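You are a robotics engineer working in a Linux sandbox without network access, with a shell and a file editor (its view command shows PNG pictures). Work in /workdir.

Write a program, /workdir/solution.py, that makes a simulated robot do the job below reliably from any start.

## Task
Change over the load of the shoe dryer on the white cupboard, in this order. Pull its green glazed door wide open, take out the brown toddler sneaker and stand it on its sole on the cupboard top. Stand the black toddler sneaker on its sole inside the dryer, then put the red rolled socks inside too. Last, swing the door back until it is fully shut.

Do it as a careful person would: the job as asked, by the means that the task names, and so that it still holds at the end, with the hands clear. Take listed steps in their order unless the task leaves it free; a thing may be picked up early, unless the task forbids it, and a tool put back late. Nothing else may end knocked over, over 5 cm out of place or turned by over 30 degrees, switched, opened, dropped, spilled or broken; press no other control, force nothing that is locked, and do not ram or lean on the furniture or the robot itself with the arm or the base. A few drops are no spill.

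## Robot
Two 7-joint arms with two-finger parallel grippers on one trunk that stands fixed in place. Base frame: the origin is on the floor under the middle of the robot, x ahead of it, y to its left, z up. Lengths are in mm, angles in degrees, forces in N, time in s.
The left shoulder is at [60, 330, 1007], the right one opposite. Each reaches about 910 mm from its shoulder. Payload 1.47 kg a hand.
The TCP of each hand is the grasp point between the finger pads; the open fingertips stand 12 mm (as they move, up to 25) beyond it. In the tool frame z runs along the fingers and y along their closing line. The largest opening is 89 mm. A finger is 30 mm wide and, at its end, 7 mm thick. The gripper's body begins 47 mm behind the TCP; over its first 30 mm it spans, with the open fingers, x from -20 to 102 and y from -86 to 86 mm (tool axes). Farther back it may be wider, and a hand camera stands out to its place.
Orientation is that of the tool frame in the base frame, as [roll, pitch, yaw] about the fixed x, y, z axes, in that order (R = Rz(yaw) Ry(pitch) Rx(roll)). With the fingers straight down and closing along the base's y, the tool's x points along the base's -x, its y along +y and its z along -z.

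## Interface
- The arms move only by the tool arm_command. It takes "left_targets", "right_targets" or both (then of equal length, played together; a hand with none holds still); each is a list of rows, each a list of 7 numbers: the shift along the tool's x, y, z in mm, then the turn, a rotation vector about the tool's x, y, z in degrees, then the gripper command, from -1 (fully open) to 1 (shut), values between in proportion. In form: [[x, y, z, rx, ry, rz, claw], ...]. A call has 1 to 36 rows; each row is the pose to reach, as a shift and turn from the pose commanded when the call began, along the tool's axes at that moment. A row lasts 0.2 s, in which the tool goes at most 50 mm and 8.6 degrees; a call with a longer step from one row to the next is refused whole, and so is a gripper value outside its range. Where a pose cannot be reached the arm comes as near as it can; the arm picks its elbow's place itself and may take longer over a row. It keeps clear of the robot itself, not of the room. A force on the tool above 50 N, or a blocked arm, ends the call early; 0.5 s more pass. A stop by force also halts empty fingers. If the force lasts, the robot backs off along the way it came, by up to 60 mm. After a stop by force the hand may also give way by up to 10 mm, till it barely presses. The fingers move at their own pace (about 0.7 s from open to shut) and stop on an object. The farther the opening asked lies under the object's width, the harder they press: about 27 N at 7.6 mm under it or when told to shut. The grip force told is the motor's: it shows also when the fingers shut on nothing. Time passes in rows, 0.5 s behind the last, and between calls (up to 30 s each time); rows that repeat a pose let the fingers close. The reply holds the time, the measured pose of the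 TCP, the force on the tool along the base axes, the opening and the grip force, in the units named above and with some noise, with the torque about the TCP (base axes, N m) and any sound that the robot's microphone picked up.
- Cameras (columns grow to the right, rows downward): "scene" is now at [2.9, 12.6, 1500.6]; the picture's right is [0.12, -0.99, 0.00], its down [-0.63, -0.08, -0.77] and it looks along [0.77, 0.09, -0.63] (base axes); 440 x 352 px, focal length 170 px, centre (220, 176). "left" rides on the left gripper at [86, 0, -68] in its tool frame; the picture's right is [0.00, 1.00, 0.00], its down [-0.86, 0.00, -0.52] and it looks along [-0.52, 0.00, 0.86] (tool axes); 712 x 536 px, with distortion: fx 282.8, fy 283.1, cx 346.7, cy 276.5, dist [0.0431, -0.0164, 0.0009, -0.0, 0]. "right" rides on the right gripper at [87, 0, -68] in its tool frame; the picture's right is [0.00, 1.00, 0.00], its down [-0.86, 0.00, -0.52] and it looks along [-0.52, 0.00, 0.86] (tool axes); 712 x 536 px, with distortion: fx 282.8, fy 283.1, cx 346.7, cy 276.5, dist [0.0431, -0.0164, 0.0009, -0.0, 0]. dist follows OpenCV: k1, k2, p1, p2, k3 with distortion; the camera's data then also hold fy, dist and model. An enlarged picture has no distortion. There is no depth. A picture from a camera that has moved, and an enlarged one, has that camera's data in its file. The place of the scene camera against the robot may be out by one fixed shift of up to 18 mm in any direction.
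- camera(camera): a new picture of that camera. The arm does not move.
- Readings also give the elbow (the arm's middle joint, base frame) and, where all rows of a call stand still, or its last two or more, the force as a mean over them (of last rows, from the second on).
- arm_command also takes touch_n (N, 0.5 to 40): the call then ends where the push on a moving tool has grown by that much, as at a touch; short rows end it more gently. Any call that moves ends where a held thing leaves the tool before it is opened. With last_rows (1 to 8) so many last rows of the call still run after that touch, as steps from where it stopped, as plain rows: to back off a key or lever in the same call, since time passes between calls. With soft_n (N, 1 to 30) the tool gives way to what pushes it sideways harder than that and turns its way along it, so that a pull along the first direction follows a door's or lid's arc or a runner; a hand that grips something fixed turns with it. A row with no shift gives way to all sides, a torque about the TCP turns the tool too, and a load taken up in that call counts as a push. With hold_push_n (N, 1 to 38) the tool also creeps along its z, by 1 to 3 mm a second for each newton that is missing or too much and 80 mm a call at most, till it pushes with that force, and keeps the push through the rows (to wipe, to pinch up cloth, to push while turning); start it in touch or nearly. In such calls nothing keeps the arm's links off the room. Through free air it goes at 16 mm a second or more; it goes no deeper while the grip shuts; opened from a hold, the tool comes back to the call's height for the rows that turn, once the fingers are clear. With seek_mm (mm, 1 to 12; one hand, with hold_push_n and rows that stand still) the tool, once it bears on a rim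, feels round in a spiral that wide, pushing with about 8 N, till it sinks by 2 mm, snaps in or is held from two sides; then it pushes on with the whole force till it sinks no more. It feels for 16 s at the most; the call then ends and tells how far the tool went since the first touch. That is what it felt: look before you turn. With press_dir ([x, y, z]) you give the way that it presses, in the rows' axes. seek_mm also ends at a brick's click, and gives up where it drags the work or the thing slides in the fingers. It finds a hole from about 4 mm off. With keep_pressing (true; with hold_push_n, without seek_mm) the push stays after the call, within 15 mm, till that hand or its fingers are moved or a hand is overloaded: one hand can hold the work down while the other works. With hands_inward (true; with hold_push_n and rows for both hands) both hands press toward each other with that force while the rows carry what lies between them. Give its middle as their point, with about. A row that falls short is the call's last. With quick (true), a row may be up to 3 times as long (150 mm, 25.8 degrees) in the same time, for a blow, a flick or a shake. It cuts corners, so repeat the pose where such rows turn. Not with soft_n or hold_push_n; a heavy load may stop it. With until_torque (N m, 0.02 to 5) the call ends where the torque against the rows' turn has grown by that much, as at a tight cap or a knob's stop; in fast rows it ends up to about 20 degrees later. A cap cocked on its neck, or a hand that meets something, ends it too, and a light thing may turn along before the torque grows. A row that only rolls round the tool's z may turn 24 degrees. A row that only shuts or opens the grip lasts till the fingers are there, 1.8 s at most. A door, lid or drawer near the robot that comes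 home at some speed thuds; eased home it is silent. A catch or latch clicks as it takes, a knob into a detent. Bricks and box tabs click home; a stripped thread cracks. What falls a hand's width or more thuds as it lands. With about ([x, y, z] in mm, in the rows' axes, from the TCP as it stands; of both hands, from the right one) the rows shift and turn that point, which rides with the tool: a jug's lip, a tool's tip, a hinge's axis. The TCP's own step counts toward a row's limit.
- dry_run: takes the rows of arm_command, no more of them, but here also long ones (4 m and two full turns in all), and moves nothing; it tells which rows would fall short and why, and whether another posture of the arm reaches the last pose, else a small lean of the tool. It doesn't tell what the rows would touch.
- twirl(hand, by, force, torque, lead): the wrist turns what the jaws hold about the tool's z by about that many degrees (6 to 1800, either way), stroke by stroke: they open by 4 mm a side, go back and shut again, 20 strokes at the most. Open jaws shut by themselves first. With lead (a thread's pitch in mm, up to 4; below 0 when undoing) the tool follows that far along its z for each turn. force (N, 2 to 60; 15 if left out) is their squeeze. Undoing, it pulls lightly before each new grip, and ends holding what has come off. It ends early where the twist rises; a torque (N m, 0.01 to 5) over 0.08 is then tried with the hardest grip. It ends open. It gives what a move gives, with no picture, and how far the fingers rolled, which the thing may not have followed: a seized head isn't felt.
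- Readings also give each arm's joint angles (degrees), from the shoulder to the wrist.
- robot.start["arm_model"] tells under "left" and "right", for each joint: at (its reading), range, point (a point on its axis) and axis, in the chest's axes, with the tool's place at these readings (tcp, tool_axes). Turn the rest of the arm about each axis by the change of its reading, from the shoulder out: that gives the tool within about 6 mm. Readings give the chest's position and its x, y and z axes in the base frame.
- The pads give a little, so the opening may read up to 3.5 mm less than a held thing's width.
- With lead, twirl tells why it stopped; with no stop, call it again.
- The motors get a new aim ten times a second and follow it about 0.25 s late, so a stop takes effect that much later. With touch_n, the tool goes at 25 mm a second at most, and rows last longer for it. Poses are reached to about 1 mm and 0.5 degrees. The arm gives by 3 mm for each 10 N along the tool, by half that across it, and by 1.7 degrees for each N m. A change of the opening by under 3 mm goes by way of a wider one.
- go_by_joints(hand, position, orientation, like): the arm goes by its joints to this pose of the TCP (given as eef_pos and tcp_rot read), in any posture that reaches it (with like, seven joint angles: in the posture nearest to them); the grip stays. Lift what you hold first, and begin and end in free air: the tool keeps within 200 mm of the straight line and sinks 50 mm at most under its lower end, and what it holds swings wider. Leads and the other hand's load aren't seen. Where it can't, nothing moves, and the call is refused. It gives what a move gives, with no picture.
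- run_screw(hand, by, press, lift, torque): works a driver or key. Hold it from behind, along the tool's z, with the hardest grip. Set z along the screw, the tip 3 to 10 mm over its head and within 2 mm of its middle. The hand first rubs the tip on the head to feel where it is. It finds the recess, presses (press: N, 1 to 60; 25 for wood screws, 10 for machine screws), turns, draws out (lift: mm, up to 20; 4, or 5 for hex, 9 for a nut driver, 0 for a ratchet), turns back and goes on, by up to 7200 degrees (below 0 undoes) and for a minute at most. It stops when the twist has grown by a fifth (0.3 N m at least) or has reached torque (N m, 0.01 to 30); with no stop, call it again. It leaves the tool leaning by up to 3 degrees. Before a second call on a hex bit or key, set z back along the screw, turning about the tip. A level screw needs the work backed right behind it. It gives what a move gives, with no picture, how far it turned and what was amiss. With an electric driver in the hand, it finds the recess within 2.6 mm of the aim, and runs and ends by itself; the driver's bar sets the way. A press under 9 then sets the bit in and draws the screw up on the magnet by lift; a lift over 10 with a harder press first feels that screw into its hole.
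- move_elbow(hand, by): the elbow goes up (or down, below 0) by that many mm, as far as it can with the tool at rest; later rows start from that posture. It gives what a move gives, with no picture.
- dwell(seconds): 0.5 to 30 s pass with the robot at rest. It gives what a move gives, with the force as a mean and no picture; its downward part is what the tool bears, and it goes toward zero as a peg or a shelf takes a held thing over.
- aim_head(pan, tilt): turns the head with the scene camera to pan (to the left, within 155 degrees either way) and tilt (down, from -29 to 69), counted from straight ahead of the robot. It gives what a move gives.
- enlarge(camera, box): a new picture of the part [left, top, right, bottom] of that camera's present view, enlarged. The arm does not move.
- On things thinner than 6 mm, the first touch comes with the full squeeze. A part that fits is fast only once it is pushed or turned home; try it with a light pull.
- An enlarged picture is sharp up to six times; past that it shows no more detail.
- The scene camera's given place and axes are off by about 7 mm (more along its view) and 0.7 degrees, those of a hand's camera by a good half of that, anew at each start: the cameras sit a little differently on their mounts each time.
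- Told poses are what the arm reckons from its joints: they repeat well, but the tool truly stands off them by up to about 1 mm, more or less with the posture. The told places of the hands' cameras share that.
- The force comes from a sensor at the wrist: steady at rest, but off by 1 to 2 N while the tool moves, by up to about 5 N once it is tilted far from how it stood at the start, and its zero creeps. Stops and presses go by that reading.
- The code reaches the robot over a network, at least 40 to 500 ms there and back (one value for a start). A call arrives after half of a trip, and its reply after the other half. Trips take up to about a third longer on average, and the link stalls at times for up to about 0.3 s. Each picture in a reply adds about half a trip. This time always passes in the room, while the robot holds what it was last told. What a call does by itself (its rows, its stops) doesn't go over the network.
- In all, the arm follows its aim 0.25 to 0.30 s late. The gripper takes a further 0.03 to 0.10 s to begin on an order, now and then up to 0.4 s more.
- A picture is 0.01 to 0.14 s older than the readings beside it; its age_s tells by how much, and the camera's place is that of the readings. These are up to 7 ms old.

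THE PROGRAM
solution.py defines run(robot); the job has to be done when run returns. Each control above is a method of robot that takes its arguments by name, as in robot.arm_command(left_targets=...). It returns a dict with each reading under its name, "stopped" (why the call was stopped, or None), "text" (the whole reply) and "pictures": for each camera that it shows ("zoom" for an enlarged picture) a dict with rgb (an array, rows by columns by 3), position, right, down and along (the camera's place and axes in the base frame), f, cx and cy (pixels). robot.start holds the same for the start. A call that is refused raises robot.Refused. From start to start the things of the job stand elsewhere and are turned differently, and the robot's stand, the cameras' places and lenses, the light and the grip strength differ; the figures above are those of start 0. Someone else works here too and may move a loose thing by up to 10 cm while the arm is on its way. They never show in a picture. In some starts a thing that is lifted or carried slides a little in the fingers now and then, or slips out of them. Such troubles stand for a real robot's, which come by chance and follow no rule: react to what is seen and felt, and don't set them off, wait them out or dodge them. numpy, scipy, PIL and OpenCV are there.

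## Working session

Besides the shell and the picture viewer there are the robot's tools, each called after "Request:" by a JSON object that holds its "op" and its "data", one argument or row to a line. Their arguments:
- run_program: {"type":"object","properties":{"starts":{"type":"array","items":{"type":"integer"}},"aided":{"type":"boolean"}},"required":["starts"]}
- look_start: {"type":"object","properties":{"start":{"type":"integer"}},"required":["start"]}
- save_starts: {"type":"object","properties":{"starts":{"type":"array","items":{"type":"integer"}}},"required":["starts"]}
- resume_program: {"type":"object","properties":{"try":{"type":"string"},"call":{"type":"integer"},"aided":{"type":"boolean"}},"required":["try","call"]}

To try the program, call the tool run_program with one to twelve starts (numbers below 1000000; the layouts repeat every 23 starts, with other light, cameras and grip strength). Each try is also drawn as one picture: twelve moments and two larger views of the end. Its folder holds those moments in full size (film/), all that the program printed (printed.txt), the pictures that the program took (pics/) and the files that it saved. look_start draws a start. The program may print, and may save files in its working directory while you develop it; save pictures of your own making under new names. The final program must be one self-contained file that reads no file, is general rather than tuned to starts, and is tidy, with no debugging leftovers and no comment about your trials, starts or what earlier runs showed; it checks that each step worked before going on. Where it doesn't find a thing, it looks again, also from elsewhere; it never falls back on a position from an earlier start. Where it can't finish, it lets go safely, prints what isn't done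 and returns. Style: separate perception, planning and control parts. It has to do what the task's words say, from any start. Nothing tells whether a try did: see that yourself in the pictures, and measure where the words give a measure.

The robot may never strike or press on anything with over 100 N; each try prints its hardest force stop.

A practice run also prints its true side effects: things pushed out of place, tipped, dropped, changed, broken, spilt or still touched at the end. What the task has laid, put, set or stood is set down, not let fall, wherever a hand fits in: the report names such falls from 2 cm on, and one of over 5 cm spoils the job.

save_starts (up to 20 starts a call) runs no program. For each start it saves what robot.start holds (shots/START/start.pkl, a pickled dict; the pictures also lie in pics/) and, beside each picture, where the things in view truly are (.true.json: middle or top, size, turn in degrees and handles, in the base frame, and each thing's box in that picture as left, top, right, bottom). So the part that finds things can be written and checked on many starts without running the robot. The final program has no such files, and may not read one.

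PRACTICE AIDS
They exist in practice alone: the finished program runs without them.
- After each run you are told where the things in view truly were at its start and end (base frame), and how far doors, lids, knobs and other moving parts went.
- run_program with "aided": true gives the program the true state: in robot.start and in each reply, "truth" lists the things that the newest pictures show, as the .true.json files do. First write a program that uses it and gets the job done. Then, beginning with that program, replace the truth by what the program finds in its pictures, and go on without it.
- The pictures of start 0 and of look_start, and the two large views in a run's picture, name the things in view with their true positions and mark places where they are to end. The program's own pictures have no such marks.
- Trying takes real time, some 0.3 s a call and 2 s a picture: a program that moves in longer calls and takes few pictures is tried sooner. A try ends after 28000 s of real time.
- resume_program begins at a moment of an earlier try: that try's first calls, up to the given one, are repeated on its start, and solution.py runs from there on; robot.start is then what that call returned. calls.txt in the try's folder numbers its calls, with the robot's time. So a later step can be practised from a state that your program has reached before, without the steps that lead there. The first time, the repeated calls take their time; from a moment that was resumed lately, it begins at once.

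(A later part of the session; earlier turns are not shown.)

View /workdir/dev/h1.png

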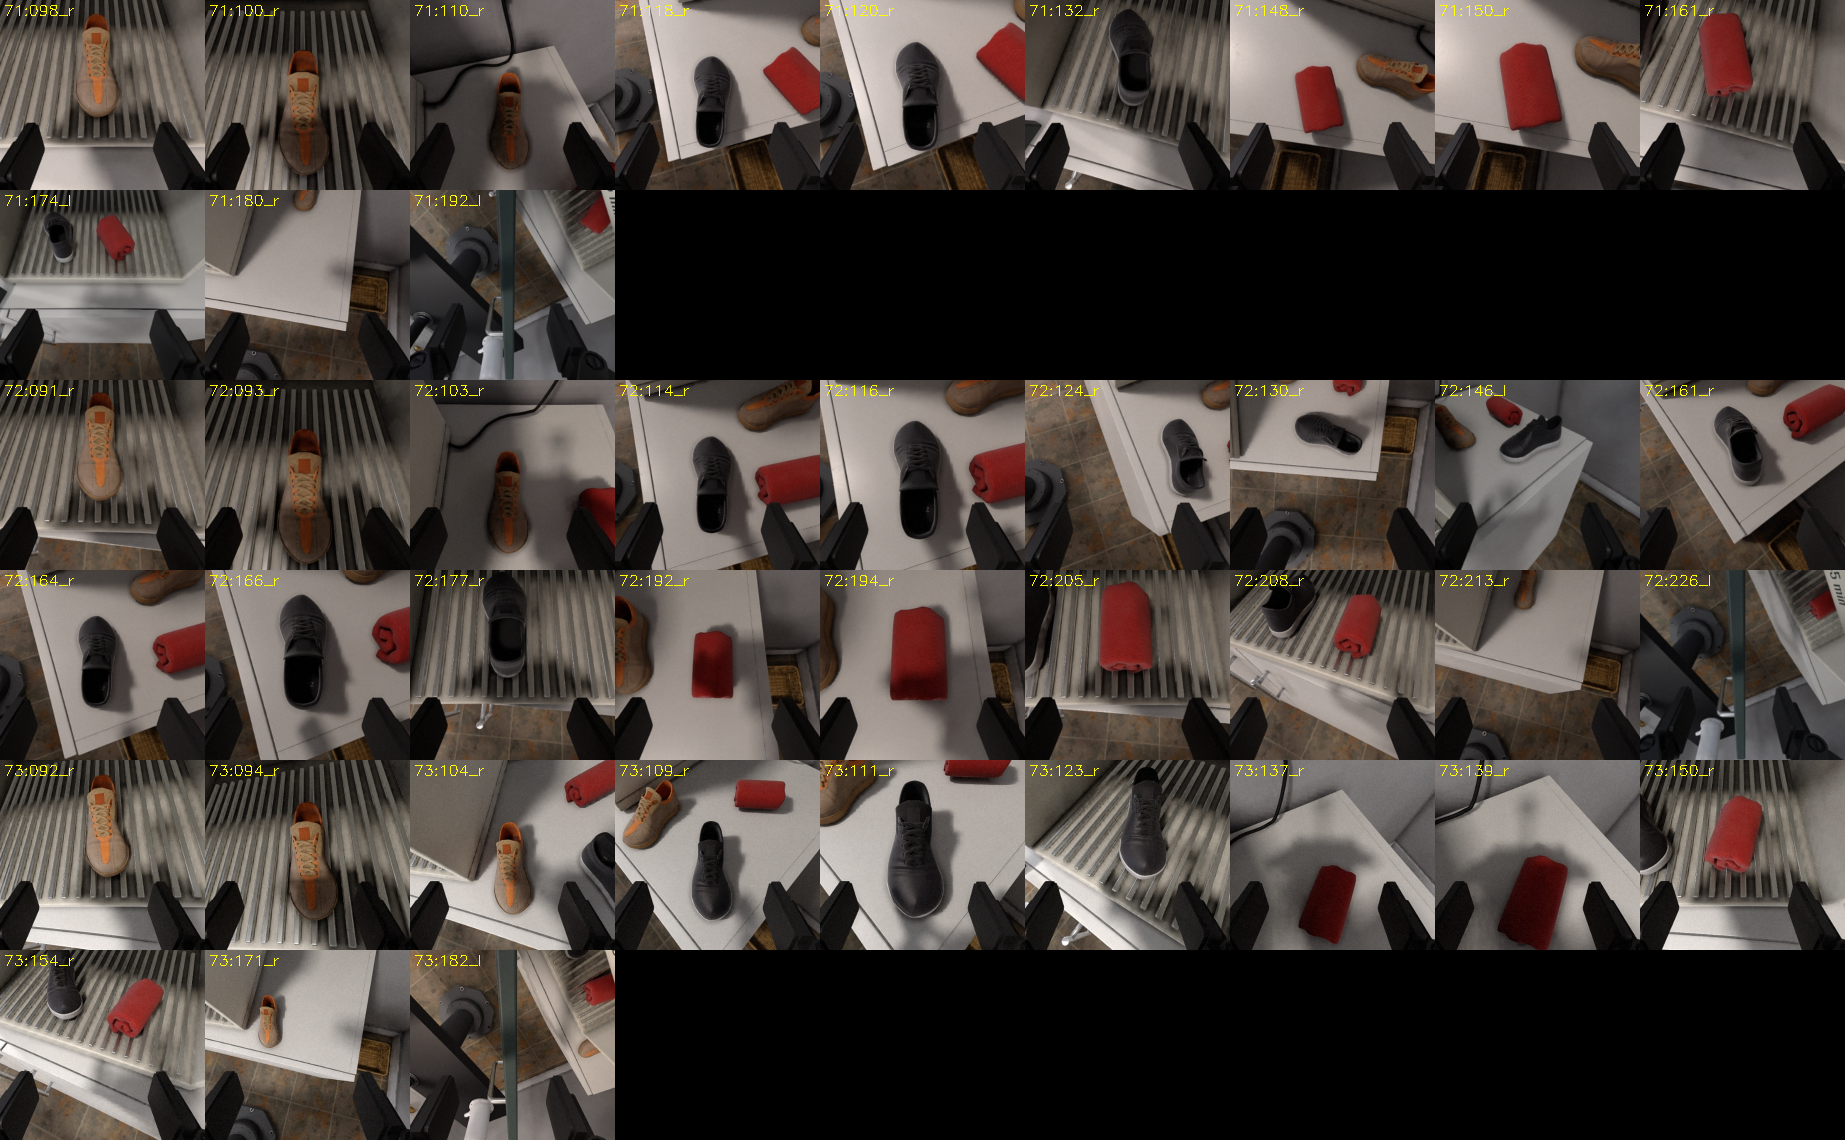

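View /workdir/dev/h2.png

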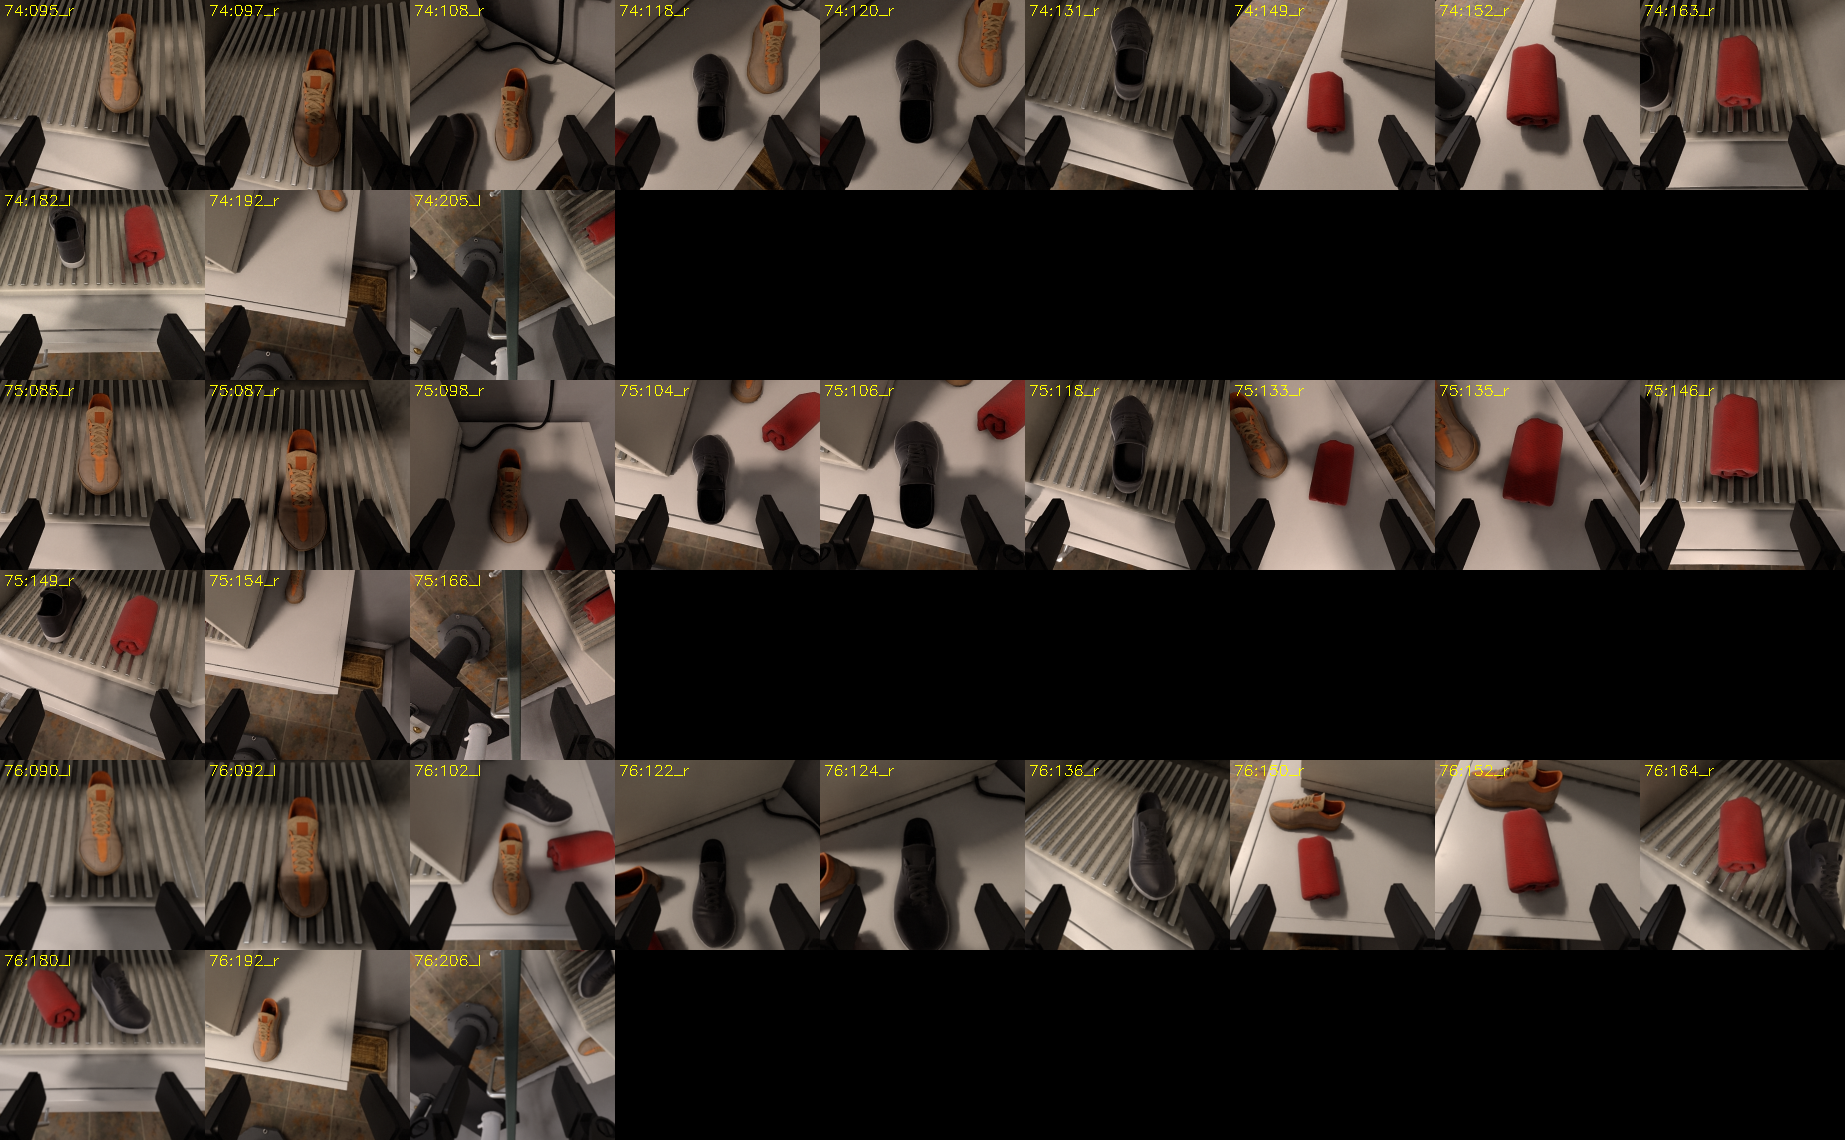

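View /workdir/dev/h3.png

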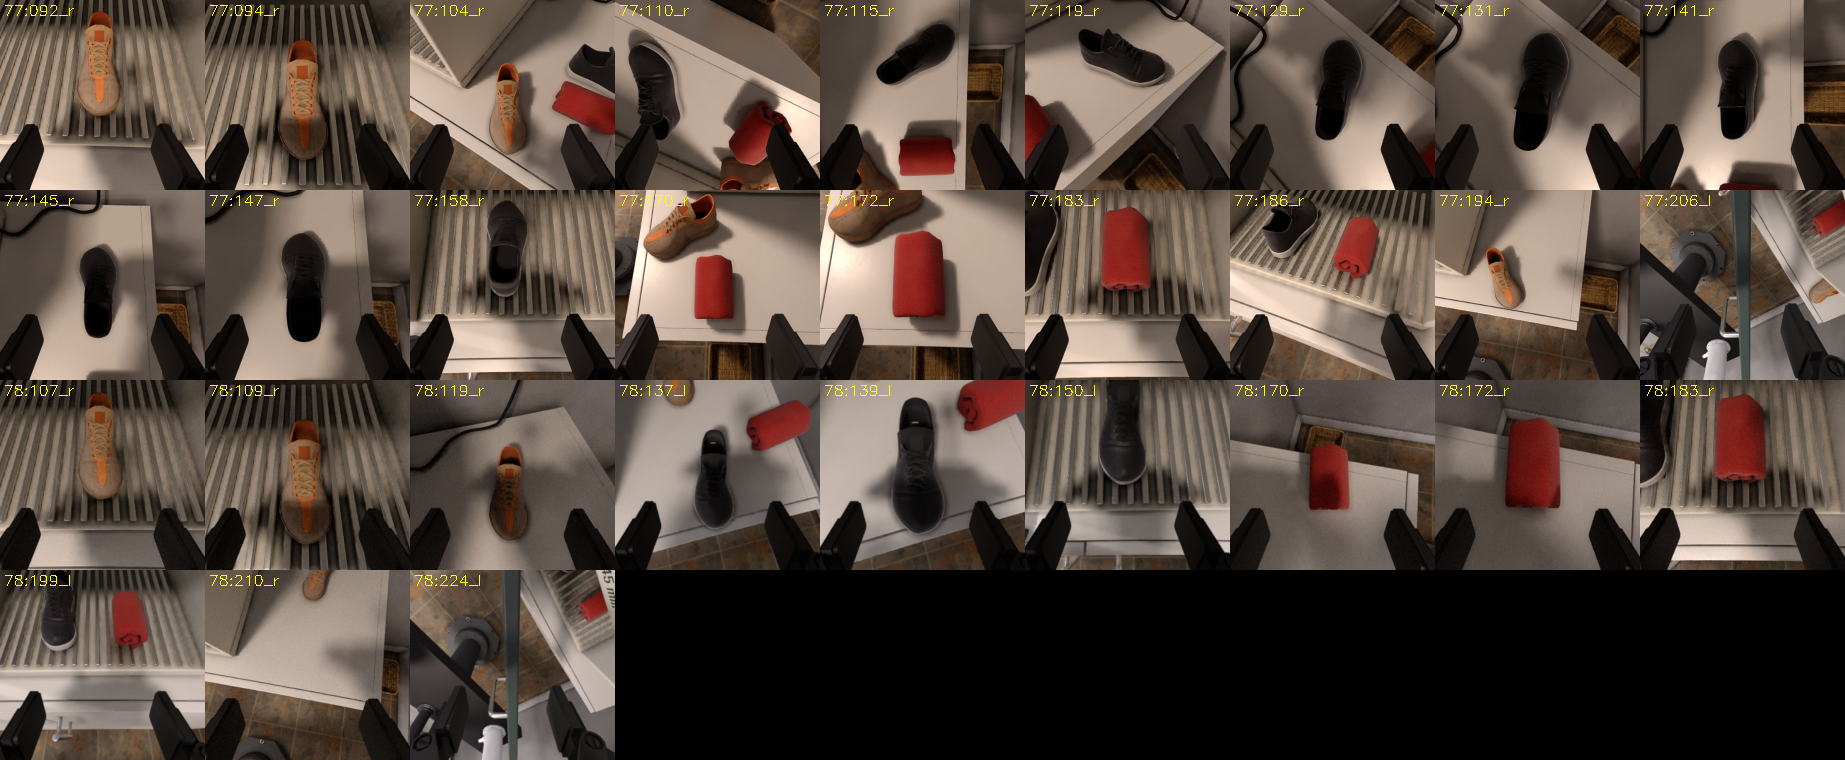

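View /workdir/dev/h4.png

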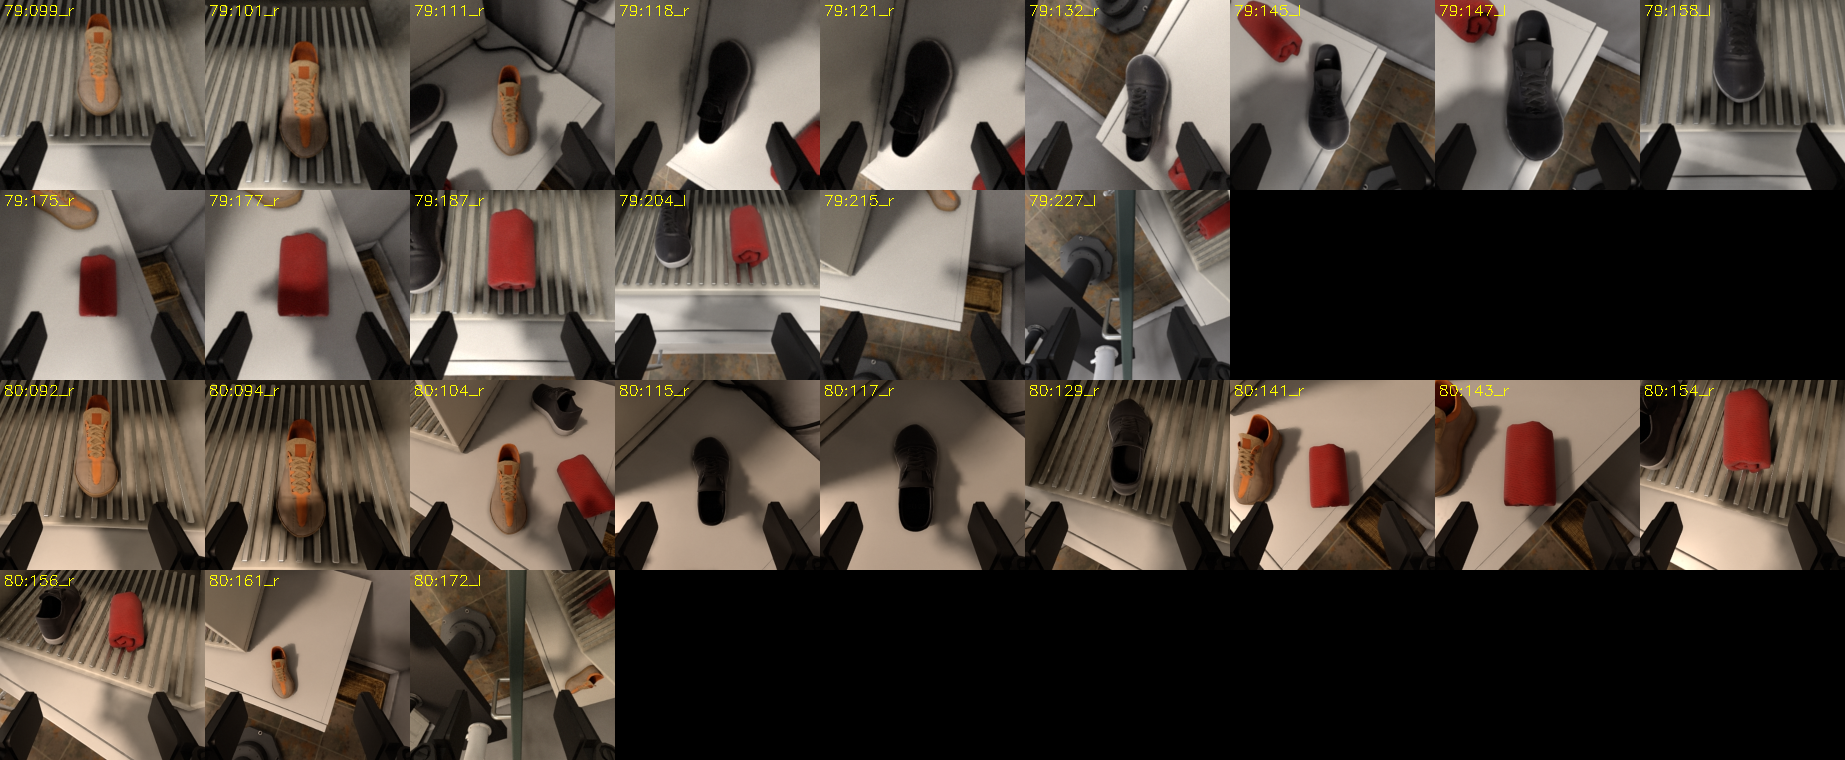

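```bash
cd /workdir && cmp solution.py runs/047_start80/solution.py && cmp solution.py dev/sol_034.py && echo "solution.py is the tested file"
```

```text
solution.py is the tested file
```

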